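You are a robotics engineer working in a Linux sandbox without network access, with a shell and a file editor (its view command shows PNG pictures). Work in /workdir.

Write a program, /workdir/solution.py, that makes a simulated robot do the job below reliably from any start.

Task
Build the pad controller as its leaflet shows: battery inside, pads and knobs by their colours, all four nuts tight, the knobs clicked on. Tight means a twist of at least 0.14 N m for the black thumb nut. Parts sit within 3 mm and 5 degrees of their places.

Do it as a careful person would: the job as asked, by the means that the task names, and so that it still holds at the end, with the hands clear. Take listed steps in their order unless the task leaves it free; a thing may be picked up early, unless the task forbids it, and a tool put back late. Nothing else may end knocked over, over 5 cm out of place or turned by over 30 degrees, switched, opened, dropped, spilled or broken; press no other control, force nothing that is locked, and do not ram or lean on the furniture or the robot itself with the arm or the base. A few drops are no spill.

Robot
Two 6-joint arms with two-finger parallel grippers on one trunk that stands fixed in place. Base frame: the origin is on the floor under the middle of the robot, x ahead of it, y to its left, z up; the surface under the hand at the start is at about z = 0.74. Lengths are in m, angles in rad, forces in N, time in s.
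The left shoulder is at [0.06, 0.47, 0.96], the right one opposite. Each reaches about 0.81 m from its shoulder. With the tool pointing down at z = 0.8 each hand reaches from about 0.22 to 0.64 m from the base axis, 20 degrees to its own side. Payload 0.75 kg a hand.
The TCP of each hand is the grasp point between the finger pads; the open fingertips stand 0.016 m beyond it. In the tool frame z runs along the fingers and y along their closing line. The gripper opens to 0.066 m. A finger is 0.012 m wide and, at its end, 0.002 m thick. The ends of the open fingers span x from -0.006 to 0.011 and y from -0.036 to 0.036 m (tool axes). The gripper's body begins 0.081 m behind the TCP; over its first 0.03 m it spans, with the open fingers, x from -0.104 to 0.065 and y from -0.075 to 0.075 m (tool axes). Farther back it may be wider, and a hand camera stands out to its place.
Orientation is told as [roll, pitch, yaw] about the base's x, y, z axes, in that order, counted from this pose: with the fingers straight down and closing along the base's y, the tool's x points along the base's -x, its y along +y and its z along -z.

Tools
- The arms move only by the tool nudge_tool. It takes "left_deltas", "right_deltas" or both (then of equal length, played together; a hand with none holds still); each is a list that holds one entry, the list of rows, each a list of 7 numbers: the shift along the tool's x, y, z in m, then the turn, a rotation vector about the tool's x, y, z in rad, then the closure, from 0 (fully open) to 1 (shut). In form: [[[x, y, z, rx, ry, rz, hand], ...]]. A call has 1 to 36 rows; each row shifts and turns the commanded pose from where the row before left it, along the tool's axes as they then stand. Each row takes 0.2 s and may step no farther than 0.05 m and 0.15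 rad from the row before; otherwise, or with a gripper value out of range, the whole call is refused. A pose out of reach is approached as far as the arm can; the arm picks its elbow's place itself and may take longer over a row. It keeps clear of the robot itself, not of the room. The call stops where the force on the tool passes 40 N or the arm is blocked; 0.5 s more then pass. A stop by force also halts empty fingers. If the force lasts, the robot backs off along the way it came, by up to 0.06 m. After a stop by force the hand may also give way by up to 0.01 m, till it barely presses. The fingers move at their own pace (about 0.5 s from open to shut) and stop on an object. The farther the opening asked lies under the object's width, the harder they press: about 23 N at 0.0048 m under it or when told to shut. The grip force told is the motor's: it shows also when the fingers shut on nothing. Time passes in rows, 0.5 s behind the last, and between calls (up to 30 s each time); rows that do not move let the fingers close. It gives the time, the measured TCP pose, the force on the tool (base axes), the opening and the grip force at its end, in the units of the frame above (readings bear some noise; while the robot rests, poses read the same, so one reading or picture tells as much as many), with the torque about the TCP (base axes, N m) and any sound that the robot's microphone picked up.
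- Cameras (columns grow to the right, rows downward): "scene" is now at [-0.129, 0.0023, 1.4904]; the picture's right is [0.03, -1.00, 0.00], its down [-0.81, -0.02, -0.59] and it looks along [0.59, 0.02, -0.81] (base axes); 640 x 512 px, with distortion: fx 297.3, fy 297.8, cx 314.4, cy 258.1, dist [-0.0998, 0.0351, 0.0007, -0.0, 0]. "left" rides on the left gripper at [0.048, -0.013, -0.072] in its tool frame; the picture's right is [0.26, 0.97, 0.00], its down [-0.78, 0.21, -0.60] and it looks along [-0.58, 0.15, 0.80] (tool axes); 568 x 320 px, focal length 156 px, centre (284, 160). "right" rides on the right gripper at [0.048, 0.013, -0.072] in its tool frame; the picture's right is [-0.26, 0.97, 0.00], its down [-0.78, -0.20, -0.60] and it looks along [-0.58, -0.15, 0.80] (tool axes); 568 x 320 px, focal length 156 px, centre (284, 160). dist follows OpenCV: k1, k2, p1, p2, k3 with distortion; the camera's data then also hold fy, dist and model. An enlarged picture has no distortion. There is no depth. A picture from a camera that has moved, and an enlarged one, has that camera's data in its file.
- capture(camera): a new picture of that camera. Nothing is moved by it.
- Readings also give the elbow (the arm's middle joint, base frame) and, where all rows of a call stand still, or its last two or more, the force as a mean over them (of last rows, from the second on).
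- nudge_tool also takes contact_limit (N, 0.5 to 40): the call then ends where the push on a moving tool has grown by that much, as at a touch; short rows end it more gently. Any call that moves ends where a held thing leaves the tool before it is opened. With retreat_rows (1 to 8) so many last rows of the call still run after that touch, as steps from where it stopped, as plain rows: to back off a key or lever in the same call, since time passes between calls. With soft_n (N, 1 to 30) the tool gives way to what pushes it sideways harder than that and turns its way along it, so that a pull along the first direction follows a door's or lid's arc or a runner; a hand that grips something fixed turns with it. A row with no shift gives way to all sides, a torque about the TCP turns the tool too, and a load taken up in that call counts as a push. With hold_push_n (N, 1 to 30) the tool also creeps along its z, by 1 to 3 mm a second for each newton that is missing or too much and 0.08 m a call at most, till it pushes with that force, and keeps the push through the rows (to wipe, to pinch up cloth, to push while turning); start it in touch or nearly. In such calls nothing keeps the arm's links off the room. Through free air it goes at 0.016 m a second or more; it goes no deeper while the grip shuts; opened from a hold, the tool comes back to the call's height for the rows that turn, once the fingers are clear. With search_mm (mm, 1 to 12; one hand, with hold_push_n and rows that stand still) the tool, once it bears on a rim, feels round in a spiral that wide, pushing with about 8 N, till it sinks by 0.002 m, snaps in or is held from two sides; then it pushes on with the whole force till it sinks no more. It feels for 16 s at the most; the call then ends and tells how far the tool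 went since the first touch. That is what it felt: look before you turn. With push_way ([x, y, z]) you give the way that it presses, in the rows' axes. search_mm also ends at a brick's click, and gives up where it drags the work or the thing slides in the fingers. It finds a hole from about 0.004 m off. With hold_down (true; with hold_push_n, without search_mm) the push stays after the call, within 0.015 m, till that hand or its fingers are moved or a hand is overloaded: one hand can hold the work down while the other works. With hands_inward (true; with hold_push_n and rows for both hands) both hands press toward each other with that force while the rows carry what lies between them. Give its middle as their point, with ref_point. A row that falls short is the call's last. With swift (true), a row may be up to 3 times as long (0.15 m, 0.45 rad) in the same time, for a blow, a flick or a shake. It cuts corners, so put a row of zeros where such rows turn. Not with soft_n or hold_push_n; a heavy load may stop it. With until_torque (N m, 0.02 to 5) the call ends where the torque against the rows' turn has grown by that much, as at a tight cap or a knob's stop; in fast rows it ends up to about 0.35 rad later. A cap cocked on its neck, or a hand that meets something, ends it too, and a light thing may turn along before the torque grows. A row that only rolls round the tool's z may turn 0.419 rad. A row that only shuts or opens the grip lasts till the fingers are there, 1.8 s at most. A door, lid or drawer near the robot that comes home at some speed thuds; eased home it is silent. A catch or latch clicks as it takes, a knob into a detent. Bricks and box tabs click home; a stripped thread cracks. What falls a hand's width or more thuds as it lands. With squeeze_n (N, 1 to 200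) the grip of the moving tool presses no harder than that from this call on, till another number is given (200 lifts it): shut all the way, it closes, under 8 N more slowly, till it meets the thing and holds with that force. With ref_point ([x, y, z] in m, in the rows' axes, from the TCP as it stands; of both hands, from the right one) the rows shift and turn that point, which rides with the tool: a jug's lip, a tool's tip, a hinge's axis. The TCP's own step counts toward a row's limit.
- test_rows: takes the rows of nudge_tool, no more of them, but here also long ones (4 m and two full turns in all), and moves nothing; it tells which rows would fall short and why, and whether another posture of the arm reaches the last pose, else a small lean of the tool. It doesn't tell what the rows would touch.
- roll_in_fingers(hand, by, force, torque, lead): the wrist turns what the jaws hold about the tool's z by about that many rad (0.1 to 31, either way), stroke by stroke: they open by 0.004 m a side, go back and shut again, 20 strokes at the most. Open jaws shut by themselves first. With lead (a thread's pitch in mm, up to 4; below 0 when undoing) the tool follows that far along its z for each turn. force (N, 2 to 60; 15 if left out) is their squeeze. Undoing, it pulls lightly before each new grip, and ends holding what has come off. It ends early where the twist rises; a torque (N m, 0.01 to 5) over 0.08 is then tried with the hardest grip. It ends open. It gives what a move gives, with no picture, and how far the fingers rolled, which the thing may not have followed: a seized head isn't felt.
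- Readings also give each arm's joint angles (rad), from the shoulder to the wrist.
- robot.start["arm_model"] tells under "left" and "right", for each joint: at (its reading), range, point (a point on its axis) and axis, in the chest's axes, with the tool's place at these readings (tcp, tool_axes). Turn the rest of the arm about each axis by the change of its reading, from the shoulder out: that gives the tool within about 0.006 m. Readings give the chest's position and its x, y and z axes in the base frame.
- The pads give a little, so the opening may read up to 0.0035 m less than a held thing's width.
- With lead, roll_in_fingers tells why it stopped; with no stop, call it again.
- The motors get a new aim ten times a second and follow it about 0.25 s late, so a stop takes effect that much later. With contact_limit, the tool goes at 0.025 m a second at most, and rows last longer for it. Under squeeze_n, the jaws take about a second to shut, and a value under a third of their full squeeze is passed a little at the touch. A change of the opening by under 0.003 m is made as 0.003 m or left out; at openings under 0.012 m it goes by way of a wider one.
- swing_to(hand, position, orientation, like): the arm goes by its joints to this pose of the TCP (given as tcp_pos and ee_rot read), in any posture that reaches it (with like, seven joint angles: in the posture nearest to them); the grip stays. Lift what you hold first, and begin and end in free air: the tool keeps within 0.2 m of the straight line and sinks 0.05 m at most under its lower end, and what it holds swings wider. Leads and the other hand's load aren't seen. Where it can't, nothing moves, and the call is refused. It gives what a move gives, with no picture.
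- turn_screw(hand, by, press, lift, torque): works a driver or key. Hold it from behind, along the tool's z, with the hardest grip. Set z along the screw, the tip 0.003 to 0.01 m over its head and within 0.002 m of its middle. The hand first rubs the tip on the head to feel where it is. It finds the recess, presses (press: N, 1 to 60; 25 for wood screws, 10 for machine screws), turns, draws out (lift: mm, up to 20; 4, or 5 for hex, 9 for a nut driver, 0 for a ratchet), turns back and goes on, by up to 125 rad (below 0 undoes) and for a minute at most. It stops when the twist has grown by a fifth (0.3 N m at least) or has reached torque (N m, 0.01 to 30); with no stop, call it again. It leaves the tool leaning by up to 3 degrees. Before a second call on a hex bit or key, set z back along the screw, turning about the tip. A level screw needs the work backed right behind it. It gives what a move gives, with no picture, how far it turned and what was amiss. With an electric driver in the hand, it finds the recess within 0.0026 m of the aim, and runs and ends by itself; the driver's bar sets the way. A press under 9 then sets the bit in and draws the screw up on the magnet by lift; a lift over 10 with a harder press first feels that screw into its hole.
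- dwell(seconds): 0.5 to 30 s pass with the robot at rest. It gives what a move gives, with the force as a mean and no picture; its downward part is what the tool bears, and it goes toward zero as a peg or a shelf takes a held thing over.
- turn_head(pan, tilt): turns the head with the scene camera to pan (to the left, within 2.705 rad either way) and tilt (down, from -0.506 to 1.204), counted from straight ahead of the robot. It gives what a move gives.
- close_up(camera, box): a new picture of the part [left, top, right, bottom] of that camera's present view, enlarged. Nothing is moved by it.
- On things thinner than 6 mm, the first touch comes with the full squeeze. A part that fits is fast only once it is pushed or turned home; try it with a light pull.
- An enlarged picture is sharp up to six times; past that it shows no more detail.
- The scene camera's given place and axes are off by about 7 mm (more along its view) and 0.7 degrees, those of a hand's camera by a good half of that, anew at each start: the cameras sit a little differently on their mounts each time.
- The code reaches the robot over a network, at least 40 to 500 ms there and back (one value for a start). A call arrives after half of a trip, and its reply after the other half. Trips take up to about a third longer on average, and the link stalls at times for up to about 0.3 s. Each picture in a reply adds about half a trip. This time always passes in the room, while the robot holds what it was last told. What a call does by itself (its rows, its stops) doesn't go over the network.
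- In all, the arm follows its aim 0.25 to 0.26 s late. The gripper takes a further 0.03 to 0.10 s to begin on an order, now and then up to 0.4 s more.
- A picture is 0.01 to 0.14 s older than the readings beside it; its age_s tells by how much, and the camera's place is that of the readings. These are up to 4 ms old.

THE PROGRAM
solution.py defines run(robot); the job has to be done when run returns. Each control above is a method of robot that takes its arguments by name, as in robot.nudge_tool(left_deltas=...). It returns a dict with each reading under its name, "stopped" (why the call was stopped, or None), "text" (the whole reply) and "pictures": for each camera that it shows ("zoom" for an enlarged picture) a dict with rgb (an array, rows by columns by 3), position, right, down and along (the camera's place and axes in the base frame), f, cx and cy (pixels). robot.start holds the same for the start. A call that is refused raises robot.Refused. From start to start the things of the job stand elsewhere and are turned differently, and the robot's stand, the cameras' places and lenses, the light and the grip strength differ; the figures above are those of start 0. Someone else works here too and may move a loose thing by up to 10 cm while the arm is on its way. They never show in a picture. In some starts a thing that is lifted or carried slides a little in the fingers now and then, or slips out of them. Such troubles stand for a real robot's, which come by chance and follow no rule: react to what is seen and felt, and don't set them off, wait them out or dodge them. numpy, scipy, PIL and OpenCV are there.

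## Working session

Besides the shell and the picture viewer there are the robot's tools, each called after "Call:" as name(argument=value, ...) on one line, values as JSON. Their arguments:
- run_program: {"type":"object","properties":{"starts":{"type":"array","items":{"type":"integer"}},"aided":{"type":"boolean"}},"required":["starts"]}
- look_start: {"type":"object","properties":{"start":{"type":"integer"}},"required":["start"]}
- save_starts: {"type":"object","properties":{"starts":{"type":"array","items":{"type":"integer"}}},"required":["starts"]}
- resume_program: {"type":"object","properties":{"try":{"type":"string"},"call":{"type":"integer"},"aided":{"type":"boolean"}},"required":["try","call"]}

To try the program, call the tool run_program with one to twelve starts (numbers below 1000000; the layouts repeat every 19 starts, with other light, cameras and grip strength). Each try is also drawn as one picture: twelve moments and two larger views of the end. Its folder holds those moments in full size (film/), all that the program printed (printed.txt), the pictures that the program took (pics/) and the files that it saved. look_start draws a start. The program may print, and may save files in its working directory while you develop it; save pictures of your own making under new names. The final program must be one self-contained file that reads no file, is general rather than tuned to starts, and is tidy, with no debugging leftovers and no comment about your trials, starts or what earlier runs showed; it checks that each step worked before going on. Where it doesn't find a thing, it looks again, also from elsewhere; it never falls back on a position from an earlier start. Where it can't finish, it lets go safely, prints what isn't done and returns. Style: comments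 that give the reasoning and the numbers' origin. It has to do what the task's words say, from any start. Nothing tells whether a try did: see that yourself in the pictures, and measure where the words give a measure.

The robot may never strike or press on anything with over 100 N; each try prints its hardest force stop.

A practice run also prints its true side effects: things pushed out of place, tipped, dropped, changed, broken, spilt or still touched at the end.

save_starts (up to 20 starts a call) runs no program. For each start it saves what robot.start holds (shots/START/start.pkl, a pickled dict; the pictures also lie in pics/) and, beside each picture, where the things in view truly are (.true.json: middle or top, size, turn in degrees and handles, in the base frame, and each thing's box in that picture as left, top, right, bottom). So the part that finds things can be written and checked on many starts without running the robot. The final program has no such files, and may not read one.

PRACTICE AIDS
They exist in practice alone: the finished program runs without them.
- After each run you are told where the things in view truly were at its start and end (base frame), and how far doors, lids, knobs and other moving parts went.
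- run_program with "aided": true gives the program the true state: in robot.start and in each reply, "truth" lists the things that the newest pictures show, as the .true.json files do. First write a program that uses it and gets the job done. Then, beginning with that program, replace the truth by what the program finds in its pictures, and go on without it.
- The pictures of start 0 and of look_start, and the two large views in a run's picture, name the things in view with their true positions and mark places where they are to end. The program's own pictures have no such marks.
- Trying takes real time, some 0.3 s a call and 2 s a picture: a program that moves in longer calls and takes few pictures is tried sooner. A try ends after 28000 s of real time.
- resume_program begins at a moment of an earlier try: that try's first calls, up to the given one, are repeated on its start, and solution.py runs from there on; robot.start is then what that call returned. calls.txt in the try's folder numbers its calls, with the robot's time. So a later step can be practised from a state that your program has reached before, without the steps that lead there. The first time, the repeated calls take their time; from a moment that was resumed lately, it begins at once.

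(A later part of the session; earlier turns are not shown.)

```bash
cd /workdir && grep -A42 "571 .*> step slot plate" runs/022_start1/trace.txt | grep -v "locate\|survey" | cut -c1-200; for s in 2 6 7 9; do grep -A14 -m1 "> step slot plate" runs/022_start$s/trace.txt | grep "next_move\|sight \|fingers_to\|sight_load" | cut -c1-200; done
```

```text
 571    810 > step slot plate [0. 0.]
 571    810   next_move plate(580.8 -273.6 18.1 y-75.8 t0.1) (323.9 -27.7 38.0 y-89.4 t0.2) True = move right c0.6 lean-10 at[ 0.   2.7 -1.1] gy90 ->(323.9 -27.7 38.0 y-89.4 t0.2) True   
 571    810   > pick plate(580.8 -273.6 18.1 y-75.8 t0.1) move right c0.6 lean-10 at[ 0.   2.7 -1.1] gy90 ->(323.9 -27.7 38.0 y-89.4 t0.2)
 574    819       fit#146 sight s0.95 L1780 d[ 0.4 -1.9 -0.9  0.1  0.  -0. ]
 574    819     sight right plate(580.8 -273.6 18.1 y-75.8 t0.1) = None (579.1 -274.4 17.2 y-75.8 t0.2) true-est [ 6.9 -6.6  0.8] y-76.0 t0  
 575    821     settle (582.8 -273.4 48.5 y14.2 t10.2) 1.80 = 1.31   
 576    822     settle (582.8 -273.4 36.5 y14.2 t10.2) 1.20 = 0.54   
 578    824     fingers_to 0 = None gap 0.0 tool(584.0 -272.3 32.1 y14.1 t10.5)  
 578    824     TROUBLE pick the fingers closed to 0 mm on the plate
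 578    824 > let_go 
 580    827   fingers_to 66.00 = None gap 66.0 tool(584.7 -271.9 72.0 y14.1 t10.4)  
 580    827   > look_round 
 586    830 > step slot plate [0. 0.]
 586    830   next_move plate(581.7 -274.7 17.8 y-75.8 t0.0) (324.4 -28.4 37.4 y-89.4 t0.1) True = move right c0.6 lean-10 at[ 0.   2.7 -1.1] gy90 ->(324.4 -28.4 37.4 y-89.4 t0.1) True   
 586    830   > pick plate(581.7 -274.7 17.8 y-75.8 t0.0) move right c0.6 lean-10 at[ 0.   2.7 -1.1] gy90 ->(324.4 -28.4 37.4 y-89.4 t0.1)
 588    838       fit#152 sight s0.95 L1758 d[ 0.3 -2.3 -0.1  0.2 -0.1 -0. ]
 588    838     sight right plate(581.7 -274.7 17.8 y-75.8 t0.0) = None (579.6 -275.6 17.7 y-75.8 t0.2) true-est [ 6.4 -6.4  0.3] y-76.0 t0  
 589    839     settle (583.3 -274.6 49.0 y14.2 t10.2) 1.80 = 1.13   
 590    840     settle (583.3 -274.6 37.0 y14.2 t10.2) 1.20 = 0.71   
 592    842     fingers_to 0 = None gap 5.5 tool(581.6 -274.5 31.8 y13.9 t10.0)  
 593    844     !! nudge_tool stopped in row 2 (right hand): the held thing left the tool; the commanded pose is now the measured one {'stops so far': '1, the hardest at 40 N', 'stopped in row 2 (righ
 593    844     TROUBLE pick the right arm stopped in row 2 (right hand): the held thing left the tool
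 593    844 > let_go 
 595    847   fingers_to 66.00 = None gap 65.8 tool(586.6 -271.8 105.8 y14.1 t11.6)  
 595    847   > look_round 
 601    850 > step slot plate [0. 0.]
 601    850   next_move plate(581.9 -274.6 17.8 y-75.7 t0.1) (324.3 -28.3 37.6 y-89.4 t0.1) True = move right c0.6 lean-10 at[ 0.   2.7 -1.1] gy90 ->(324.3 -28.3 37.6 y-89.4 t0.1) True   
 601    850   > pick plate(581.9 -274.6 17.8 y-75.7 t0.1) move right c0.6 lean-10 at[ 0.   2.7 -1.1] gy90 ->(324.3 -28.3 37.6 y-89.4 t0.1)
 603    857       fit#158 sight s0.96 L1788 d[-0.1 -2.2 -0.1  0.2  0.   0. ]
 603    857     sight right plate(581.9 -274.6 17.8 y-75.7 t0.1) = None (579.7 -275.1 17.6 y-75.7 t0.2) true-est [ 7.3 -6.9  0.4] y-76.0 t0  
 605    860     settle (583.4 -274.1 49.0 y14.3 t10.2) 1.80 = 0.87  [2 calls] 
 500    771   next_move plate(635.3 -234.3 18.8 y-97.5 t0.1) (359.7 -14.9 37.7 y90.4 t0.1) True = move right c1.6 lean10 at[ 0.   2.7 -1.1] gy-90 ->(359.7 -14.9 37.7 y90.4 t0.1) True   
 503    786       fit#125 sight s0.98 L1880 d[-0.1  0.4  0.1 -0.1  0.  -0. ]
 503    786     sight right plate(635.3 -234.3 18.8 y-97.5 t0.1) = None (635.7 -234.2 18.9 y-97.6 t0.2) true-est [-6.7  1.2 -0.9] y-98.0 t0  
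 507    792     fingers_to 0 = None gap 6.0 tool(629.7 -234.2 28.4 y172.6 t9.8)  
 509    794       fit#126 sight_load s0.93 L875 d[ 0.1  0.1 -0.4  0.2  0.1  0.1]
 509    794     sight_load right = None held tip-in-part [-0.   0.6 -5.2] up-in-tool [9.8 0.3] gap 6.0 true-est [-6.5  1.6 -0.5] y-98.0 t0  
 512    804       fit#127 sight s0.84 L355 d[-0.2  0.4  0.8 -0.1  0.3 -0. ]
 512    804     sight right case(359.8 -14.9 0.8 y90.4 t0.1) = None (359.3 -15.0 0.6 y90.4 t0.2) true-est [-5.3  2.9 -1.2] y90.0 t0  
 514    808       fit#128 sight_load s0.93 L878 d[-0. -0. -0.  0. -0.  0.]
 470    554   next_move plate(553.8 -274.4 18.7 y-91.8 t0.2) (339.6 -16.9 40.0 y90.5 t0.2) True = move right c0.7 lean0 at[ 0.  2. -2.] gy90 ->(339.6 -16.9 40.0 y90.5 t0.2) True   
 473    564       fit#123 sight s0.94 L2065 d[ 0.  -0.2 -0.2  0.3 -0.1 -0. ]
 473    564     sight right plate(553.8 -274.4 18.7 y-91.8 t0.2) = None (553.6 -274.4 18.5 y-91.8 t0.0) true-est [ 8.4 -6.6 -0.5] y-92.0 t0  
 480    570     fingers_to 0 = None gap 6.1 tool(559.9 -274.2 32.9 y-1.8 t0.3)  
 482    571       fit#124 sight_load s0.90 L1432 d[ 0.  -0.5 -0.1  0.   0.1 -0.1]
 482    571     sight_load right = None held tip-in-part [-0.   2.8 -1.5] up-in-tool [-0.3 -0.1] gap 6.1 true-est [ 8.2 -6.1  0.2] y-92.0 t0  
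 529    657   next_move plate(602.4 -351.7 18.8 y-86.1 t0.1) (345.1 5.3 39.4 y90.7 t0.3) True = move right c0.8 lean0 at[ 0.  2. -2.] gy90 ->(345.1 5.3 39.4 y90.7 t0.3) True   
 532    668       fit#137 sight s0.96 L2065 d[ 2.6  0.5 -0.5 -0.1  0.3 -0. ]
 532    668     sight right plate(602.4 -351.7 18.8 y-86.1 t0.1) = None (603.1 -354.2 18.3 y-86.1 t0.4) true-est [-8.1 -3.7 -0.3] y-86.0 t0  
 538    674     fingers_to 0 = None gap 4.6 tool(609.1 -354.8 31.0 y3.9 t0.2)  
 540    675       fit#138 sight_load s0.91 L1388 d[ 2.1  0.4  0.2 -0.2 -0.1  0.8]
 540    675     sight_load right = None held tip-in-part [-2.   1.5 -3.4] up-in-tool [-0.1 -0.2] gap 4.6 true-est [-8.2 -4.1 -0. ] y-86.0 t0  
 543    684       fit#139 sight s0.45 L473 d[-1.8 -2.9 -3.9 -0.3  0.9 -0.2]
 543    684     TROUBLE sight the case is not where it was
 471    580   next_move plate(628.8 -225.7 17.1 y-71.9 t0.1) (382.0 -61.3 38.4 y90.6 t0.3) True = move right c1.2 lean-20 at[ 0.   3.4 -0.3] gy90 ->(382.0 -61.3 38.4 y90.6 t0.3) True   
 474    591       fit#128 sight s0.92 L1665 d[-0.2 -2.9 -0.3  0.   0.1 -0. ]
 474    591     sight right plate(628.8 -225.7 17.1 y-71.9 t0.1) = None (625.9 -226.4 16.9 y-71.9 t0.1) true-est [-4.9  5.4  1.1] y-72.0 t0  
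 480    597     fingers_to 0 = None gap 5.9 tool(627.8 -225.1 30.7 y17.9 t20.1)  
 482    598       fit#129 sight_load s0.89 L1220 d[ 0.3 -0.2 -0.7  0.3 -0.   0. ]
 482    598     sight_load right = None held tip-in-part [-0.3  4.2 -2. ] up-in-tool [-19.8   0.1] gap 5.9 true-est [-5.4  4.9  1.6] y-72.0 t0  
 484    605       fit#130 sight s0.75 L500 d[ 2.2 -5.4 -0.2  0.3 -0.1  0.6]
 484    605     sight right case(382.2 -61.4 1.5 y90.6 t0.3) = None (387.7 -59.2 -0.0 y91.2 t0.2) true-est [-12.8   3.2  -0.6] y91.0 t0  
 486    607       fit#131 sight_load s0.91 L1228 d[-0.   0.  -0.  -0.1 -0.   0. ]
```

```bash
cd /workdir && for s in 1 2 6 7 9; do echo start $s; grep "fit.*learn_fingers\|> calibrate" runs/022_start$s/trace.txt | cut -c12-120 | tail -n +6; done; cat dev/src/40_fit.py | sed -n 1,250p
```

```text
start 1
     fit#19 learn_fingers s0.79 L122 d[-0.2 -0.6  0.1  0.5 -0.1  0.3]
start 2
     fit#19 learn_fingers s0.82 L119 d[-0.  -0.1  0.1 -0.2 -0.2 -0.5]
start 6
     fit#19 learn_fingers s1.00 L116 d[-0.2 -0.   0.3  0.1 -0.6 -0.2]
start 7
     fit#19 learn_fingers s0.78 L114 d[-0.2 -0.6  1.1  1.1 -0.1  1.8]
start 9
     fit#19 learn_fingers s0.73 L115 d[-0.2 -0.7 -0.2  0.7 -0.   0.6]


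# ---------------------------------------------------------------------------------------------
# Finding a shape's pose in a picture by laying its edges on the picture's edges.
# ---------------------------------------------------------------------------------------------

class Camera:
    def __init__(self, robot, name, reply):
        self.robot, self.name = robot, name
        data = reply['pictures'][name]
        self.f, self.centre = data['f'], np.array([data['cx'], data['cy']])
        self.size = np.array(np.shape(data['rgb'])[1::-1])
        self.barrel = data.get('dist', (0, 0))[:2]
        left, _, right = np.linalg.svd(np.array([data['right'], data['down'], data['along']]).T)
        self.start_pose = pose(left @ right, data['position'])

    def imagine(self, at):
        """A blank view, to work out what would be in sight from the pose `at`."""
        return View(dict(rgb=np.zeros((*self.size[::-1], 0)), f=self.f, cx=self.centre[0], cy=self.centre[1]), at)

    def view(self, at, points):
        """An enlarged picture that frames the points, from the camera at the pose `at`."""
        spots = apply(inverse(at), points)
        flat = spots[:, :2] / np.maximum(spots[:, 2:], 0.01)
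        square = np.minimum(dot(flat, flat), 2)[:, None]
        pixels = self.f * flat * (1 + self.barrel[0] * square + self.barrel[1] * square ** 2) + self.centre
        low, high = np.clip([pixels.min(0), pixels.max(0)], 0, self.size)
        half = self.size * np.clip(((high - low) / self.size).max(), 1 / 6, 0.95) / 2
        middle = np.clip((low + high) / 2, half, self.size - half)
        box = np.concatenate([middle - half, middle + half]).round(2)
        return View(self.robot.close_up(camera=self.name, box=box.tolist())['pictures']['zoom'], at)


class View:
    """An enlarged picture, which is a plain pinhole picture, and its camera's pose."""

    def __init__(self, picture, at):
        self.rgb = np.asarray(picture['rgb'], np.float32)
        self.f = picture['f']
        self.centre = np.array([picture['cx'], picture['cy']]) - 0.5  # to pixel indices
        self.size = np.array(self.rgb.shape[1::-1])
        self.at = at

    def project(self, points):
        spots = apply(inverse(self.at), points)
        return self.f * spots[..., :2] / np.maximum(spots[..., 2:], 1e-3) + self.centre

    def hit(self, pixel, z):
        """Where a pixel's ray meets the level z."""
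        ray = self.at[:3, :3] @ [*(pixel - self.centre) / self.f, 1]
        return self.at[:3, 3] + ray * (z - self.at[2, 3]) / ray[2]

    def contains(self, pixels, border=3):
        return ((pixels > border) & (pixels < self.size - 1 - border)).all(-1)

    def sample(self, pixels, image=None):
        return cv2.remap(self.rgb if image is None else image, pixels.astype(np.float32), None,
                         cv2.INTER_LINEAR, borderMode=cv2.BORDER_REPLICATE)


class Outline:
    """The edge samples of a shape that a view should show, at most `most` of them.

    `covers` lists (shape, pose, margin) of other things that may be in the way.
    """

    def __init__(self, view, shape, at, covers=(), most=400):
        eye = (inverse(at) @ view.at)[:3, 3]
        e = shape.edges
        sight = unit(eye - e[:, :3])
        front, other = dot(e[:, 6:9], sight), dot(e[:, 9:12], sight)
        printed = e[:, 18] == PRINTED
        rim = np.where(printed, front > 0.15, (front > 0) != (other > 0))
        fold = (e[:, 18] == SHARP) & (front > 0.1) & (other > 0.1) & (e[:, 20] > 0)
        keep = np.flatnonzero((rim | fold) & view.contains(view.project(apply(at, e[:, :3]))))
        stride = 1 + len(keep) // (4 * most)
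        keep = keep[::stride]
        e, sight, rim, printed, front = e[keep], sight[keep], rim[keep], printed[keep], front[keep]
        bulge = unit(e[:, 9:12] + e[:, 6:9] * ~printed[:, None])
        outward = unit(cross(e[:, 3:6], sight))
        outward *= np.sign(dot(outward, np.where(rim[:, None], bulge, e[:, 9:12] - e[:, 6:9])))[:, None]
        # The light comes from above: a level face is brighter than a wall, the more so on black plastic.
        step = (e[:, 12:15] - e[:, 15:18]) * rim[:, None]
        step[:, 0] += (e[:, 8] > 0.9) * (front > 0) * ~printed * np.where(rim & (e[:, 12] > 3.7), 0.1, 0.6)
        step[:, 0] *= 0.6
        points = e[:, :3] + e[:, 19:20] * np.where(rim[:, None], outward, bulge)
        # An edge seen nearly end-on has no direction in the picture.
        seen = ~shape.hides(points, eye, -0.25 * MM) & (np.abs(dot(e[:, 3:6], sight)) < 0.97)
        for cover, cover_at, margin in covers:
            to_cover = inverse(cover_at)
            seen[seen] = ~cover.hides(apply(to_cover @ at, points[seen]), (to_cover @ view.at)[:3, 3], margin)
        pick = np.flatnonzero(seen)
        self.length = len(pick) * stride * shape.spacing * MM
        if len(pick) > most:
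            pick = pick[np.linspace(0, len(pick) - 1, most).astype(int)]
        e, rim, points, outward, step = e[pick], rim[pick], points[pick], outward[pick], step[pick]
        self.count = len(pick)
        self.pixels = view.project(apply(at, points))
        at = inverse(view.at) @ at
        spots = apply(at, points)
        self.normals = unit((outward @ at[:3, :3].T)[:, :2])
        slope = (at[None, :2, :3] - (spots[:, :2] / spots[:, 2:])[:, :, None] * at[2, :3])
        slope *= (view.f / spots[:, 2])[:, None, None]
        self.flow = np.concatenate([slope, cross(points[:, None], slope)], 2)  # pixels per twist
        self.scale = view.f / np.median(spots[:, 2]) if self.count else 1.0  # pixels per metre
        self.weights = np.where(rim, 1.0, e[:, 20])
        self.signed = norm(step) > 0.3
        self.step = unit(step).astype(np.float32)
        self.tinted = (norm(e[:, 13:15]) > 0.3) & (e[:, 18] != PRINTED)
        self.hue = unit(e[:, 13:15]).astype(np.float32)

    def rate(self, inside, outside, which=slice(None)):
        """0 to 1: how well two tones pass for the two sides of each edge sample."""
        step = (inside - outside) * np.float32([0.6, 1, 1])
        size = dot(step, step)
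        agree = np.clip(1.5 * dot(step, self.step[which]) / np.sqrt(size + 1e-6), 0, 1)
        # 0.05 in tone is about twice the grain of the cameras.
        score = size / (size + 0.05 ** 2) * np.where(self.signed[which], 0.25 + 0.75 * agree, 0.8)
        tint = inside[..., 1:]
        hued = np.clip(5 * (dot(tint, self.hue[which]) / np.sqrt(dot(tint, tint) + 0.02) - 0.65), 0.1, 1)
        return score * np.where(self.tinted[which], hued, 1)

    def rate_shifts(self, view, twists, step):
        """The mean rating after each of many small twists, judged at a grain of `step` pixels."""
        shifts = (twists @ self.flow.reshape(-1, 6).T).reshape(len(twists), -1, 2).astype(np.float32)
        shrink = max(1.0, step / 2)
        small = cv2.resize(view.rgb, None, fx=1 / shrink, fy=1 / shrink, interpolation=cv2.INTER_AREA)
        tones = tone(cv2.GaussianBlur(small, (0, 0), 0.6))
        sides = [view.sample((self.pixels + side * step * self.normals + 0.5) / shrink - 0.5 + shifts / shrink,
                             tones) for side in (-0.7, 0.7)]
        contrast = norm(sides[0] - sides[1])
        return (self.rate(*sides) * contrast / (contrast + 0.25)) @ self.weights / self.weights.sum()

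    def candidates(self, view, reach):
        """The picture's edges within `reach` pixels across each sample: (sample, offset, rating)."""
        steps = np.arange(-reach - 2, reach + 3)
        line = self.pixels[:, None] + steps[None, :, None] * self.normals[:, None]
        along = self.normals[:, None, ::-1] * [1, -1]
        profile = sum(view.sample(line + k * along) for k in (-1.5, 0, 1.5)) / 3
        rise = norm(profile[:, 2:] - profile[:, :-2])
        before, here, after = rise[:, :-2], rise[:, 1:-1], rise[:, 2:]
        i, k = np.nonzero((here >= before) & (here > after) & (here > 2.5))
        before, here, after = before[i, k], here[i, k], after[i, k]
        offsets = steps[k + 2] + 0.5 * (before - after) / (before - 2 * here + after)
        return i, offsets, self.rate(tone(profile[i, k]), tone(profile[i, k + 4]), i)


class Fit:
    """A pose with the information (inverse covariance) that the picture gave about it."""

    def __init__(self, at, information=np.zeros((6, 6)), support=0.0, length=0.0, tempered=None):
        self.at = at
        self.information = information
        self.support = support  # the share of the expected edges that were found
        self.length = length  # how much edge was in view
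        self.tempered = at if tempered is None else tempered  # nearer the guess where edges tell little


def search(view, shape, at, covariance, covers, budget):
    """Try a grid of poses over 2.5 standard deviations; give the best and the grid's step in pixels."""
    outline = Outline(view, shape, at, covers, 110)
    if outline.count < 8:
        return at, 0.0
    root = np.linalg.cholesky(covariance + 1e-14 * np.eye(6))
    flow = outline.flow.reshape(-1, 6) @ root
    variances, axes = np.linalg.eigh(flow.T @ flow / outline.count)
    pixels = np.sqrt(np.maximum(variances, 1e-9))
    step = 2.0
    while np.prod(2 * np.round(2.5 * pixels / step) + 1) > 2 * budget:
        step *= 1.12
    ranges = [np.arange(-n, n + 1) * step / p for n, p in zip(np.round(2.5 * pixels / step), pixels)]
    grid = np.stack(np.meshgrid(*ranges), -1).reshape(-1, 6)
    grid = grid[np.argsort(norm(grid))[:budget]]
    if len(grid) == 1:
        return at, step
    twists = grid @ axes.T @ root.T
    scores = outline.rate_shifts(view, twists, step) * (1 - 0.012 * dot(grid, grid))
    return moved(at, twists[np.argmax(scores)]), step


def fit(view, shape, guess, covariance, covers=(), budget=1500):
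    """The shape's pose, near a guess that has the given covariance."""
    at, step = search(view, shape, guess, covariance, covers, budget)
    prior = np.linalg.inv(covariance + 1e-14 * np.eye(6))
    width = max(step, 2.0)
    for attempt in range(7):
        outline = Outline(view, shape, at, covers)
        if outline.count < 8:
            return Fit(guess)
        i, offsets, ratings = outline.candidates(view, int(1.5 * width + 2))
        slope = np.einsum('ni,nij->nj', outline.normals, outline.flow)[i]
        pull = prior @ twist_between(at, guess)
        twist = np.zeros(6)
        # Each sample shares its vote among the edges near it, within a narrowing window.
        for sigma in np.geomspace(width, max(0.6, width / 3), 5):
            miss = offsets - slope @ twist
            votes = ratings ** 2 * np.exp(-0.5 * (miss / sigma) ** 2)
            shares = votes / (np.bincount(i, votes, outline.count)[i] + 0.15) * outline.weights[i]
            information = slope.T @ (slope * shares[:, None]) / sigma ** 2
            twist = np.linalg.solve(information + prior, slope.T @ (shares * offsets) / sigma ** 2 + pull)
        at = moved(at, twist)
        if width < 2 and np.abs(slope @ twist).max(initial=0) < 0.5:
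            break
        width = max(1.2, width / 2)
    found = np.zeros(outline.count)
    close = np.abs(offsets - slope @ twist) < max(1.2, 0.3 * MM * outline.scale)
    np.maximum.at(found, i[close], np.minimum(1, 1.5 * ratings[close]))
    # Whole stretches of edge, some 25 mm each, err together: by 0.3 pixels and by 0.1 mm in the model.
    trust = outline.length / 0.025 / outline.count * sigma ** 2 / (0.3 ** 2 + (0.1 * MM * outline.scale) ** 2)
    trust = min(trust, 1)
    back = np.linalg.solve(trust * information + prior, (1 - trust) * prior @ twist_between(at, guess))
    return Fit(at, information, found @ outline.weights / outline.weights.sum(), outline.length, moved(at, back))


class Estimate:
    """A Kalman filter for the small errors that decide where a camera truly is.

    `camera` is a function from these errors to the camera's pose.
    """

    def __init__(self, deviations):
        self.value = np.zeros(len(deviations))
        self.covariance = np.diag(np.square(deviations))

    def slopes(self, camera, at):
        seen = inverse(camera(self.value)) @ at
        return np.array([twist_between(at, camera(self.value + step) @ seen)
                         for step in 1e-5 * np.eye(len(self.value))]).T / 1e-5

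    def doubt(self, camera, at):
        """How far from its true pose `at` a thing may seem to be."""
        slopes = self.slopes(camera, at)
        return slopes @ self.covariance @ slopes.T

    def learn(self, camera, at, found, noise):
        """Take in that a thing, which is at `at` but for `noise`, was seen as `found`."""
        slopes = self.slopes(camera, at)
        # Neighbouring edge samples err together, so they count for a fifth only.
        total = self.doubt(camera, at) + noise + np.linalg.inv(0.2 * found.information + np.eye(6))
        miss = twist_between(at, found.at)
        if miss @ np.linalg.solve(total, miss) > 40:  # a wrong fit, or the thing has been moved
            return False
        gain = self.covariance @ slopes.T @ np.linalg.inv(total)
        self.value = self.value - gain @ miss
        self.covariance = self.covariance - gain @ total @ gain.T
        return True
```

```bash
cd /workdir && cat dev/show.py; grep "learn_fingers s" runs/022_start1/trace.txt runs/022_start7/trace.txt | cut -c1-140; python dev/show.py runs/022_start1 2 640 18 19 && cp /tmp/a.png /tmp/a1.png && python dev/show.py runs/022_start7 2 640 18 19 && python -c "
import cv2,numpy as np
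cv2.imwrite('/tmp/a.png',np.vstack([cv2.imread('/tmp/a1.png'),cv2.imread('/tmp/a.png')]))"
```

```text
"""show.py rundir cols width pic# ... : pictures with the fitted edges (green good, red poor) -> /tmp/a.png ; 'N-' = without overlay"""
import sys,pickle; sys.path.insert(0,'/workdir/dev')
from tools import *
def files(d): return sorted([f for f in glob.glob(d+'/pics/*.png') if not os.path.basename(f).startswith('000')],key=lambda f:int(os.path.basename(f).split('_')[0]))
def fits(d):
    out=[]
    with open(d+'/fits.pkl','rb') as f:
        while True:
            try: out.append(pickle.load(f))
            except Exception: return out
def shown(d,a):
    fs=files(d); k=int(a.rstrip('-')); n=sum(1 for x in load(d) if x[3]['pictures'])
    im=cv2.imread(fs[k-1+len(fs)-n]); im=cv2.resize(np.uint8((im/255)**.7*255),None,fx=2,fy=2,interpolation=cv2.INTER_CUBIC)
    F={ (f[1],round(float(len(f[3]))/150)):f for f in fits(d) if f[0]==k}.values()
    if not a.endswith('-'):
        for f in F:
            for p in f[3]: cv2.circle(im,tuple(int(x) for x in np.round(((p+.5)*2-.5)*16)),20,(255,0,255) if f[2]>.6 else (0,0,255),-1,cv2.LINE_AA,4)
    cv2.putText(im,f'{d.split("start")[-1]} #{k} '+' '.join(f'{f[2]:.2f}' for f in F),(8,36),0,1.2,(255,255,0),2); return im
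if __name__=='__main__':
    d=sys.argv[1]; ims=[]
    for a in sys.argv[4:]:
        if '/' in a: d=a
        else: ims.append(shown(d,a))
    sheet(ims,int(sys.argv[2]),w=int(sys.argv[3]))
runs/022_start1/trace.txt:  14     16     fit#10 learn_fingers s1.00 L104 d[-4.2  0.1  1.7  0.3  0.   0.2]
runs/022_start1/trace.txt:  16     17     fit#11 learn_fingers s1.00 L117 d[ 0.2 -0.1 -0.4  0.1  0.   0.1]
runs/022_start1/trace.txt:  32     54     fit#18 learn_fingers s0.73 L106 d[ 6.3  0.3 -2.4  0.3 -0.6  0.3]
runs/022_start1/trace.txt:  34     55     fit#19 learn_fingers s0.79 L122 d[-0.2 -0.6  0.1  0.5 -0.1  0.3]
runs/022_start7/trace.txt:  14     14     fit#10 learn_fingers s1.00 L106 d[-2.4 -1.   1.7 -0.  -0.1  0.4]
runs/022_start7/trace.txt:  16     15     fit#11 learn_fingers s1.00 L120 d[-0.   0.   0.  -0.  -0.1  0.2]
runs/022_start7/trace.txt:  32     52     fit#18 learn_fingers s0.79 L89 d[-0.4  1.9 -6.6  1.   0.   2.8]
runs/022_start7/trace.txt:  34     53     fit#19 learn_fingers s0.78 L114 d[-0.2 -0.6  1.1  1.1 -0.1  1.8]
```

View /tmp/a.png

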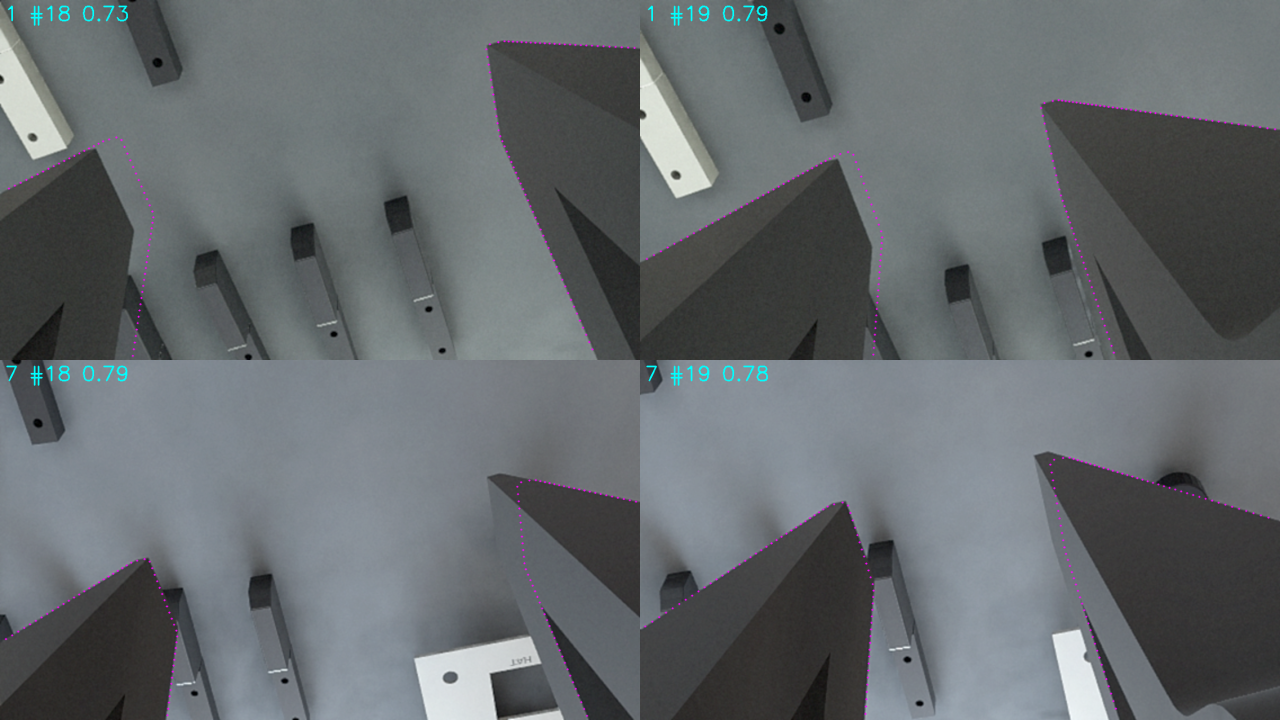

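```bash
cd /workdir; cat dev/src/50_finding.py; head -14 runs/022_start5/trace.txt | cut -c1-260; python dev/show.py runs/022_start5 2 640 1- 7 runs/022_start4 3- 2-
```

```text
# ---------------------------------------------------------------------------------------------
# Finding parts anywhere on the bench. Pictures are flattened into a plan seen from above; colour
# proposes places there, and the edge fit has the last word.
# ---------------------------------------------------------------------------------------------

CELL = 1.5 * MM
PLAN_CORNER, PLAN_SIZE = np.array([0.15, -0.63]), np.array([498, 840])  # all that the arms can reach
PLAN_POINTS = np.moveaxis(np.indices(PLAN_SIZE, np.float32), 0, -1) * np.float32(CELL) + np.float32(PLAN_CORNER)


def cells(points):
    index = np.rint((np.asarray(points)[..., :2] - PLAN_CORNER) / CELL).astype(int)
    index = np.clip(index, 0, PLAN_SIZE - 1)
    return index[..., 0], index[..., 1]


def paint(plan, points, value):
    """Fill the points' convex hull."""
    corners = np.rint(16 * (points[:, :2] - PLAN_CORNER) / CELL)[:, ::-1].astype(np.int32)
    cv2.fillConvexPoly(plan, cv2.convexHull(corners), float(value), shift=4)
    return plan


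def disc(radius):
    reach = int(radius / CELL)
    return np.uint8(np.hypot(*np.mgrid[-reach:reach + 1, -reach:reach + 1]) <= radius / CELL)


def ramp(value, zero, one):
    return np.clip((value - zero) / (one - zero), 0, 1)


def hue_match(tones, colour, width):
    """0 to 1: how far tones have a colour's hue, to within `width` degrees; glare may pale it."""
    tint = tone(COLOURS[colour])[1:]
    strength = norm(tones[..., 1:]) + 1e-6
    cosine = tones[..., 1:] @ unit(tint) / strength
    return np.float32(ramp(cosine, np.cos(1.5 * width * DEG), np.cos(0.7 * width * DEG))
                      * ramp(strength / norm(tint), 0.2, 0.45))


class Part:
    def __init__(self, kind, at, support=1.0):
        self.kind, self.shape, self.at, self.support = kind, kind.shape, at, support
        self.origin = at  # where it last lay outside the case
        self.lost = False

    @property
    def middle(self):
        return apply(self.at, self.kind.middle)

    @property
    def corners(self):
        return apply(self.at, self.kind.corners)


class Plan:
    """Views from one camera pose, flattened onto the bench."""

    def __init__(self, views):
        self.views, self.eye = views, views[0].at[:3, 3]
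        rgb = np.zeros((*PLAN_SIZE, 3), np.float32)
        self.seen = np.zeros(PLAN_SIZE, bool)
        for view in views:
            pixels = view.project(np.insert(PLAN_POINTS, 2, TABLE, -1))
            inside, flat = view.contains(pixels, 1), view.sample(pixels)
            both = inside & self.seen
            gain = rgb[both].mean() / flat[both].mean() if both.sum() > 100 else 1
            rgb[inside] = gain * flat[inside]
            self.seen |= inside
        rgb[~self.seen] = np.median(rgb[self.seen][::50], 0)
        self.tones = tone(cv2.GaussianBlur(rgb, (0, 0), 0.7))
        # The bench is the commonest grey in the middle; its tint is the camera's colour cast.
        middle = (np.abs(PLAN_POINTS - [0.5, 0]) < [0.16, 0.4]).all(-1)
        self.tones -= np.median(self.tones[middle & (norm(self.tones[..., 1:]) < 0.3)][::20], 0)
        self.tones[..., 1:] += tone(COLOURS['grey'])[1:]
        self.neutral = ramp(norm(self.tones[..., 1:]), 0.35, 0.22)

    def lifted(self, point, z):
        """A point at the level z that lies on the same ray as the given one."""
        return self.eye + (point - self.eye) * (z - self.eye[2]) / (point[..., 2:] - self.eye[2])

    def view_of(self, point):
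        return min(self.views, key=lambda view: np.abs(view.project(point) / view.size - 0.5).max())

    def blot(self, parts, margin=0.0):
        """The cells that these parts hide."""
        blot = np.zeros(PLAN_SIZE, np.uint8)
        for part in parts:
            for corners in part.kind.shape.solids if part.kind is BOARD else [part.kind.corners]:
                paint(blot, self.lifted(apply(part.at, corners), TABLE), 1)
        return cv2.dilate(blot, disc(margin)) > 0

    def large_guesses(self, kind, z):
        """Likely poses of a large part whose underside is near z, by matching a rough top view."""
        def coarse(plan):
            return cv2.resize(np.float32(plan), None, fx=1 / 3, fy=1 / 3, interpolation=cv2.INTER_AREA)

        light, marks_z, bonus = self.tones[..., 0], z, 0
        if kind is CASE:
            # Seen at a slant its outline is nearly square; its four bright studs tell its turn.
            specks = cv2.morphologyEx(light, cv2.MORPH_TOPHAT, disc(7 * MM)) * self.neutral
            match = coarse(cv2.dilate(ramp(specks, 0.2, 0.9), disc(3 * MM)))
            bonus = cv2.blur(coarse(ramp(light, -0.1, -0.5) * self.neutral), (27, 27))
            marks_z += (WALL_TOP + STUD_TOP) / 2 * MM
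        elif kind is BOARD:
            match = coarse(hue_match(self.tones, 'resist', 35) - hue_match(self.tones, 'gold', 15))
        else:
            match = coarse(ramp(light, 0.25, 0.55) * self.neutral)
        scale = 3 * CELL * (self.eye[2] - marks_z) / (self.eye[2] - TABLE)
        grid = np.moveaxis(np.mgrid[-36:37, -36:37], 0, -1) * scale
        yaws, scores = np.linspace(0, np.pi if kind is CASE else 2 * np.pi, 60, endpoint=False), []
        for yaw in yaws:
            local = grid @ rot_z(yaw)[:2, :2] / MM
            if kind is CASE:
                inside, outside = (norm(local[:, :, None] - STUDS) < 6).any(-1), np.zeros(1)
            else:
                beyond = (np.abs(local) - kind.size[:2] / 2 / MM).max(-1)
                windows = (np.abs(local[:, :, None] - SWITCHES).max(-1) < 14).any(-1)
                inside, outside = (beyond < 0) & ~windows, (np.abs(beyond - 8) < 6) | windows
            template = np.float32(inside / inside.sum() - outside / max(outside.sum(), 1))
            scores.append(cv2.filter2D(match, -1, template, borderType=cv2.BORDER_CONSTANT))
        best, turn = np.max(scores, 0) + bonus, np.argmax(scores, 0)
        for _ in range(3):
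            i, j = np.unravel_index(best.argmax(), best.shape)
            best[max(i - 4, 0):i + 5, max(j - 4, 0):j + 5] = 0
            x, y, _ = self.lifted(np.append(PLAN_POINTS[3 * i + 1, 3 * j + 1], TABLE), marks_z)
            for more in (0,) if kind is CASE else (0, np.pi):
                yield upright(x, y, z, yaws[turn[i, j]] + more)

    def gold_end_first(self, case_at):
        """The empty case is nearly the same both ways round; the gold in its bay tells which it is."""
        def gold(at):
            line = np.linspace([-17, 0, FLOOR_TOP], [-17, 0, FLOOR_TOP + 17], 12) * MM
            return hue_match(self.tones[cells(self.lifted(apply(at, line), TABLE))], 'gold', 25).sum()
        return max((case_at, case_at @ upright(0, 0, 0, np.pi)), key=gold)

    def spots(self, colour, ignored):
        """Bench points round which a patch of this colour, as big as a small part, stands out."""
        if colour == 'black':
            around = cv2.medianBlur(np.uint8(np.clip(128 + 60 * self.tones[..., 0], 0, 255)), 41)
            match = ramp(self.tones[..., 0] - (around - np.float32(128)) / 60, -0.1, -0.6) * self.neutral
        else:
            match = hue_match(self.tones, colour, 12)
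        match = np.float32(match * ~ignored)
        score = cv2.GaussianBlur(match, (0, 0), 4) - 0.8 * cv2.blur(match, (45, 45))
        peaks = np.argwhere((score == cv2.dilate(score, np.ones((11, 11)))) & (score > 0.25))
        for i, j in peaks[np.argsort(-score[tuple(peaks.T)])][:24]:
            window = np.s_[max(i - 24, 0):i + 25, max(j - 24, 0):j + 25]
            labels = cv2.connectedComponents(np.uint8(cv2.blur(match[window], (3, 3)) > 0.4))[1]
            own = (labels == labels[min(i, 24), min(j, 24)]) & (labels > 0)
            spot = PLAN_POINTS[i, j]
            # On a long or evenly coloured patch the peak wanders; its centre of area doesn't.
            if colour != 'black' and 0 < own.sum() * CELL ** 2 < (46 * MM) ** 2:
                spot = PLAN_POINTS[window][own].mean(0)
            yield np.append(spot, TABLE)

    def try_small(self, kind, spot, covers):
        view = self.view_of(spot)
        x, y, _ = self.lifted(spot, TABLE + kind.middle[2])
        yaws = {12: [0], 4: [0, 45], 1: range(0, 360, 60)}[kind.turns]
        turn = 0 if kind.round else 12
        guesses = [upright(x, y, TABLE, yaw * DEG) @ pose(at=(-5.5 * MM * (kind is BATTERY), 0, 0)) for yaw in yaws]
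        if kind.colour == 'black':  # under glare only its near side looks black
            guesses.append(pose(at=8 * MM * unit((spot - self.eye) * [1, 1, 0])) @ guesses[0])
        best = max((fit(view, kind.shape, guess, spread([2.5, 2.5, 0.2], [0.2, 0.2, turn]), covers, 500)
                    for guess in guesses), key=lambda found: found.support)
        return Part(kind, best.at, best.support)

    def small_parts(self, kinds, large_parts):
        # Beyond the arms' reach stand the leaflets, whose pictures of parts would pass for parts.
        far = np.min([norm(PLAN_POINTS - at[:2]) for at in SHOULDERS.values()], 0) > 0.76
        ignored = self.blot(large_parts, 2 * MM) | ~self.seen | far
        covers = [(part.kind.shape, part.at, MM) for part in large_parts]
        spots = {colour: list(self.spots(colour, ignored)) for colour in {kind.colour for kind in kinds}}
        tried = [self.try_small(kind, spot, covers) for kind in set(kinds) for spot in spots[kind.colour]]
        found = []
        for part in sorted(tried, key=lambda part: -part.support):
            if part.support > 0.72 and all(norm(part.middle - other.middle) > 13 * MM for other in found):
                found.append(part)
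        return found

    def bare(self, parts):
        """The cells of the kit's own bench that are seen to be empty."""
        soft = cv2.GaussianBlur(self.tones, (0, 0), 0.8)
        edges = norm(cv2.morphologyEx(soft, cv2.MORPH_GRADIENT, np.ones((3, 3)))) > 0.17
        grey = (norm(self.tones[..., 1:] - tone(COLOURS['grey'])[1:]) < 0.15) & (self.tones[..., 0] > -0.6)
        # Opening the area stops it from leaking through a gap in an edge.
        even = cv2.morphologyEx(np.uint8(grey & self.seen & ~edges & ~self.blot(parts)), cv2.MORPH_OPEN, disc(4 * MM))
        labels = cv2.connectedComponents(even, connectivity=4)[1]
        beside = labels[self.blot(parts, 20 * MM)]
        return labels == np.bincount(beside[beside > 0], minlength=2)[1:].argmax() + 1
   4      7 > survey 
   8      7     fit#5 locate s0.95 L1310 d[-1.  -8.7 -6.8  0.5  0.1 -0.7]
   8      7     fit#5 locate s0.95 L1310 d[ 0. -0. -0.  0. -0.  0.]
   9      7     fit#6 locate s1.00 L2832 d[ 0.7  6.   1.3  0.   0.  -2.3]
   9      7     fit#6 locate s1.00 L2832 d[-0. -0.  0.  0.  0. -0.]
  10      7     fit#7 locate s0.95 L1310 d[ 1.9 -4.8  0.3  0.1 -0.1 -0.7]
  10      7     fit#7 locate s0.95 L1310 d[ 0.  0.  0.  0. -0.  0.]
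  11      7     fit#8 locate s0.12 L3472 d[16.5 -3.3  7.7  3.4 -1.1 -1.6]
  11      7     fit#8 locate s0.10 L3472 d[ 2.3 -0.1  0.5  0.4  0.3 -0.1]
  12      7     fit#9 locate s0.07 L3595 d[12.7 15.1 19.4  5.7  7.2  5.6]
  12      7     fit#9 locate s0.07 L3608 d[-0.1  0.4  0.1  0.1 -0.1 -0.1]
  13      7     fit#10 locate s0.10 L3532 d[ -8.9   6.4 -14.   -3.9   3.6   0.9]
  13      7     fit#10 locate s0.09 L3480 d[-2.6  0.  -0.3 -0.1  0.2 -0.2]
  14      7     fit#11 locate s0.09 L3380 d[11.1 25.8  8.5 -0.6 -1.4 -0.5]
```

View /tmp/a.png

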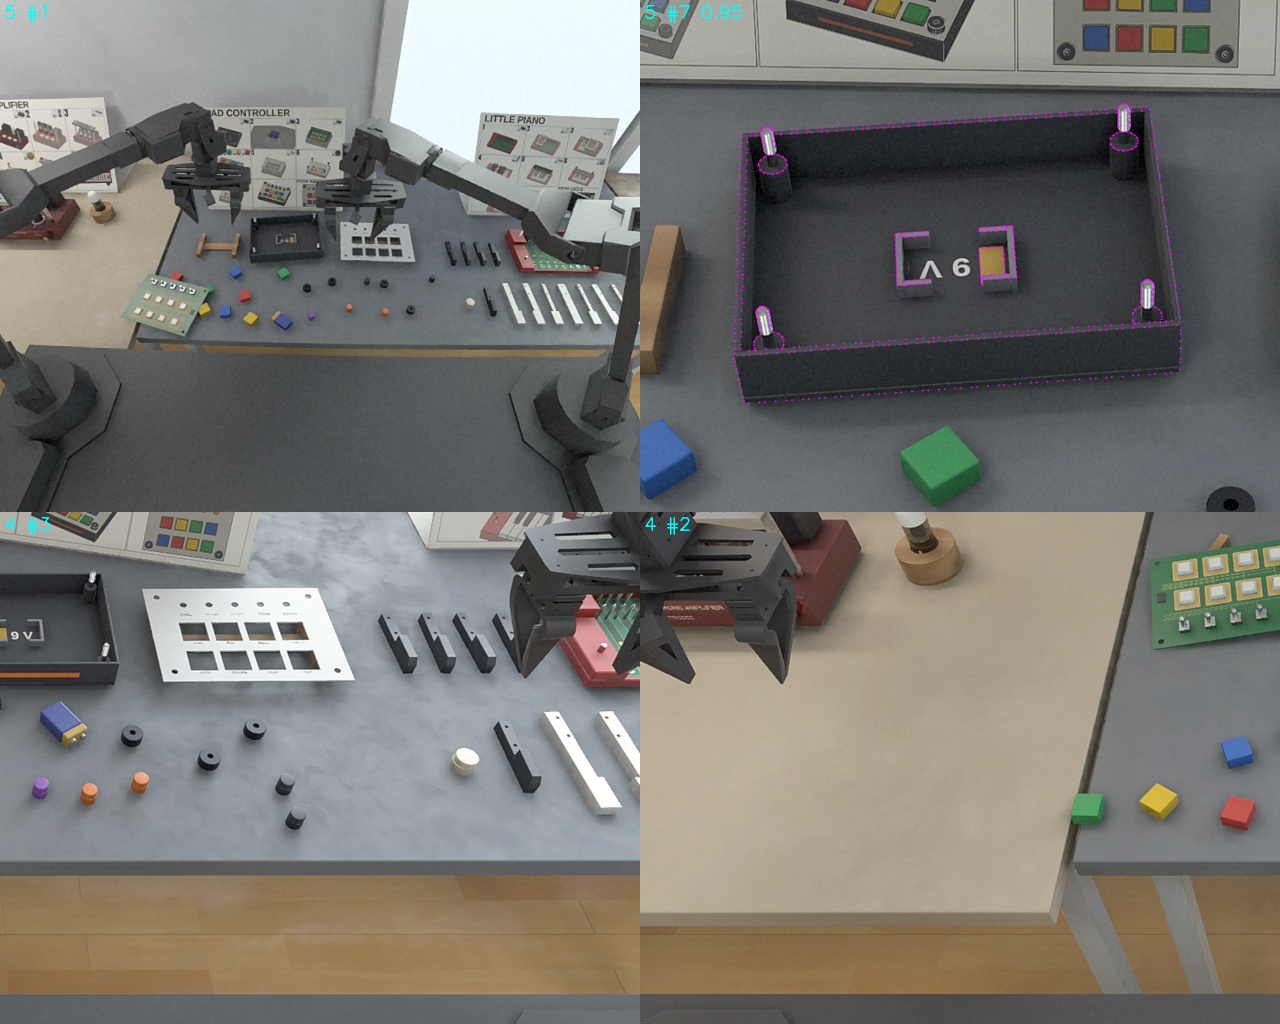

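```bash
cd /workdir && grep -B3 -A32 "held thing left" runs/022_start6/trace.txt | grep -v "locate\|settle" | cut -c1-330 | head -32; echo; grep -B8 "not where it was" runs/022_start[4679]/trace.txt | grep "> pick\|> set_down\|fit.* sight \|TROUBLE" | grep -v case | cut -c10-190 | head -16;  grep -B14 "TROUBLE sight_load" runs/022_start1/trace.txt | cut -c1-200
```

```text
 482    571     sight_load right = None held tip-in-part [-0.   2.8 -1.5] up-in-tool [-0.3 -0.1] gap 6.1 true-est [ 8.2 -6.1  0.2] y-92.0 t0  
 482    571   > mount right slot plate [0. 0.] (-0.0 0.0 -703.1 y0.0 t0.0)
 482    571     vantage right (332.9 -17.0 80.9 y-179.4 t0.5) = (332.9 -127.0 80.9 y-179.4 t0.5)   
 483    575     !! nudge_tool stopped in row 15 (right hand): the held thing left the tool; the commanded pose is now the measured one {'stopped in row 15 (right hand)': 'the held thing left the tool; the commanded pose is now the measured one'}
 483    575     TROUBLE mount the right arm stopped in row 15 (right hand): the held thing left the tool
 483    575 > let_go 
 485    578   fingers_to 66.00 = None gap 65.8 tool(470.4 -211.2 130.9 y69.8 t1.4)  
 485    578   > look_round 
 486    582     > survey 
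 492    582     survey  = None case(340.6 -15.7 0.7 y90.5 t0.2); plate(485.5 -230.4 18.3 y-38.6 t0.5); nut(450.8 -330.9 0.0 y0.0 t0.1); nut(543.4 -119.3 -0.0 y-0.0 t0.0); orange knob(273.9 -263.5 -0.0 y0.0 t0.1); purple knob(346.1 -170.9 -0.0 y0.0 t0.1); nut(366.5 -294.7 0.0 y0.0 t0.0); black knob(298.5 -350.8 -0.0 y-0.0 t0.0); 
 492    582 > step slot plate [0. 0.]
 492    582   next_move plate(485.5 -230.4 18.3 y-38.6 t0.5) (340.6 -15.8 37.6 y90.5 t0.2) True = move right c0.6 lean0 at[ 0.  2. -2.] gy90 ->(340.6 -15.8 37.6 y90.5 t0.2) True   
 492    582   > pick plate(485.5 -230.4 18.3 y-38.6 t0.5) move right c0.6 lean0 at[ 0.  2. -2.] gy90 ->(340.6 -15.8 37.6 y90.5 t0.2)
 494    587       fit#131 sight s0.96 L2042 d[-0.1 -0.9  0.2 -0.2 -0.1 -0.2]
 494    587     sight right plate(485.5 -230.4 18.3 y-38.6 t0.5) = None (484.7 -231.0 18.5 y-38.8 t0.4) true-est [ 9.3 -5.  -0.5] y-39.0 t0  
 501    593     fingers_to 0 = None gap 6.1 tool(487.1 -226.3 29.7 y51.1 t0.3)  
 503    594       fit#132 sight_load s0.91 L1405 d[ 0.1  0.  -0.3  0.  -0.1 -0.1]
 503    594     sight_load right = None held tip-in-part [-0.1  1.2 -4.5] up-in-tool [0.1 0.4] gap 6.1 true-est [ 9.7 -5.3  0. ] y-39.0 t0  
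 503    594   > mount right slot plate [0. 0.] (0.0 -0.0 -703.1 y0.0 t0.0)
 503    594     vantage right (335.3 -15.9 75.4 y-179.5 t0.2) = (335.3 -125.9 75.4 y-179.5 t0.2)   
 505    600       fit#133 sight s0.77 L595 d[-0.8  0.5  0.5  0.3 -0.1 -0.1]
 505    600     sight right case(340.6 -15.7 0.7 y90.5 t0.2) = None (340.1 -16.5 0.6 y90.3 t0.2) true-est [ 9.8 -4.5 -1.2] y90.0 t0  
 507    602       fit#134 sight_load s0.91 L1408 d[-0.  -0.  -0.   0.  -0.  -0.1]
 507    602     sight_load right = None held tip-in-part [-0.   1.3 -4.5] up-in-tool [0.1 0.4] gap 6.1 true-est [10.7 -4.4 -0.3] y90.0 t0  
 510    605     > seat right (335.0 -16.6 57.3 y-179.6 t0.2) 2.50
 514    608       lower right (335.0 -16.6 57.3 y-179.6 t0.2) = 3.51 F[-1.7 -1.7  5.4] tool(334.3 -16.6 60.8 y-179.4 t0.1) [4 calls] 
 522    619       lower right (335.6 -15.4 57.3 y-179.6 t0.2) = 0.56 F[-4.5 -6.5  3.9] tool(334.1 -16.8 57.8 y-179.5 t0.7)  
 524    626     fingers_to 13.00 = None gap 9.3 tool(334.6 -16.2 60.5 y-179.5 t0.7)  

start4/trace.txt-  48     89     > pick nut(492.1 -215.5 0.0 y0.0 t0.1) move right c0.5 lean0 at[-4.  0.  5.] gy0 ->(480.0 -400.0 0.0 y-60.0 t0.0)
start4/trace.txt-  50     94         fit#27 sight s0.00 L110 d[ 0. -0. -0. -0. -0. -0.]
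start4/trace.txt:  50     94       TROUBLE sight the nut is not where it was
start6/trace.txt-  48     81     > pick yellow pad(339.7 30.9 0.0 y2.2 t0.1) move left c0.6 lean0 at[0. 0. 5.] gy0 ->(340.0 180.0 0.0 y-120.0 t0.0)
start6/trace.txt-  51     91         fit#26 sight s0.39 L139 d[ 3.9  4.7  3.7  0.3 -0.  -0.5]
start6/trace.txt:  51     91       TROUBLE sight the yellow pad is not where it was
start7/trace.txt-  92    139         fit#33 sight s0.97 L127 d[ 0.   0.6  2.2 -0.1  0.2  0.2]
start7/trace.txt-  92    139     > pick orange knob(329.6 -71.8 -0.0 y-0.0 t0.0) move right c0.5 lean0 at[0.  0.  3.5] gy0 ->(440.0 -260.0 0.0 y-30.0 t0.0)
start7/trace.txt-  95    148         fit#34 sight s0.56 L121 d[-3.6 -9.6  1.7  0.1  0.1  0. ]
start7/trace.txt:  95    148       TROUBLE sight the orange knob is not where it was
start7/trace.txt- 543    684       fit#139 sight s0.45 L473 d[-1.8 -2.9 -3.9 -0.3  0.9 -0.2]
start7/trace.txt- 585    735       fit#160 sight s0.43 L442 d[-5.2 -2.8 -2.8 -0.3  0.4 -0.1]
start7/trace.txt- 627    787       fit#181 sight s0.42 L445 d[-3.4 -2.9 -3.5 -0.3  0.6 -0.3]
start7/trace.txt- 672    842       fit#202 sight s0.48 L452 d[-5.4 -2.3 -2.3 -0.2  0.5 -0.1]
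start7/trace.txt- 715    894       fit#223 sight s0.49 L455 d[-5.  -2.5 -3.1 -0.3  0.3 -0.1]
start7/trace.txt- 766    954       fit#244 sight s0.35 L395 d[-5.  -3.1 -2.6 -0.2  0.3  0.5]
 233    361           fit#72 locate s0.89 L3562 d[ 0.1  0.1  0.1  0.  -0.   0. ]
 234    361           fit#73 locate s0.79 L3000 d[-0.1  0.1  0.  -0.  -0.   0. ]
 234    361           fit#73 locate s0.80 L3000 d[-0.  -0.1  0.   0.   0.   0. ]
 234    361       survey  = None case(325.1 -28.0 0.2 y-89.4 t0.1); board(428.0 255.3 17.1 y168.9 t2.3); plate(580.8 -273.6 18.1 y-75.8 t0.1); yellow pad(339.3 -199.9 -0.0 y-29.0 t0.2); red pad(297.3 
 234    361   next_move battery(456.5 -111.3 -0.0 y75.2 t0.2) (325.1 -28.1 7.3 y-89.4 t0.1) True = move right c0.7 lean0 at[0. 0. 6.] gy180 ->(325.1 -28.1 7.3 y-89.4 t0.1) True   
 234    361   > pick battery(456.5 -111.3 -0.0 y75.2 t0.2) move right c0.7 lean0 at[0. 0. 6.] gy180 ->(325.1 -28.1 7.3 y-89.4 t0.1)
 236    372       fit#74 sight s0.98 L175 d[ 1.8 -1.5 -0.3  0.1  0.1 -0.4]
 236    372     sight right battery(456.5 -111.3 -0.0 y75.2 t0.2) = None (458.4 -110.0 -0.3 y74.8 t0.0) true-est [ 3.6 -8.  -0.2] y75.0 t0  
 237    374     settle (457.4 -113.8 37.7 y-105.2 t0.0) 1.80 = 0.47   
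 239    376     settle (457.4 -113.8 25.7 y-105.2 t0.0) 1.20 = 0.21  [2 calls] 
 241    378     fingers_to 0 = None gap 25.4 tool(456.7 -114.4 20.5 y-105.2 t0.2)  
 243    379       fit#75 sight_load s0.20 L176 d[ 0.7  0.5 -0.1 -0.6  0.  -1.4]
 243    379       fit#75 sight_load s0.32 L175 d[ 2.1  0.9  0.8  0.5  2.2 -3.7]
 243    379       fit#75 sight_load s0.46 L204 d[ -2.2   0.7 -19.9   2.   -1.2  -4.1]
 243    379     TROUBLE sight_load the battery is not in the fingers as it should be
```

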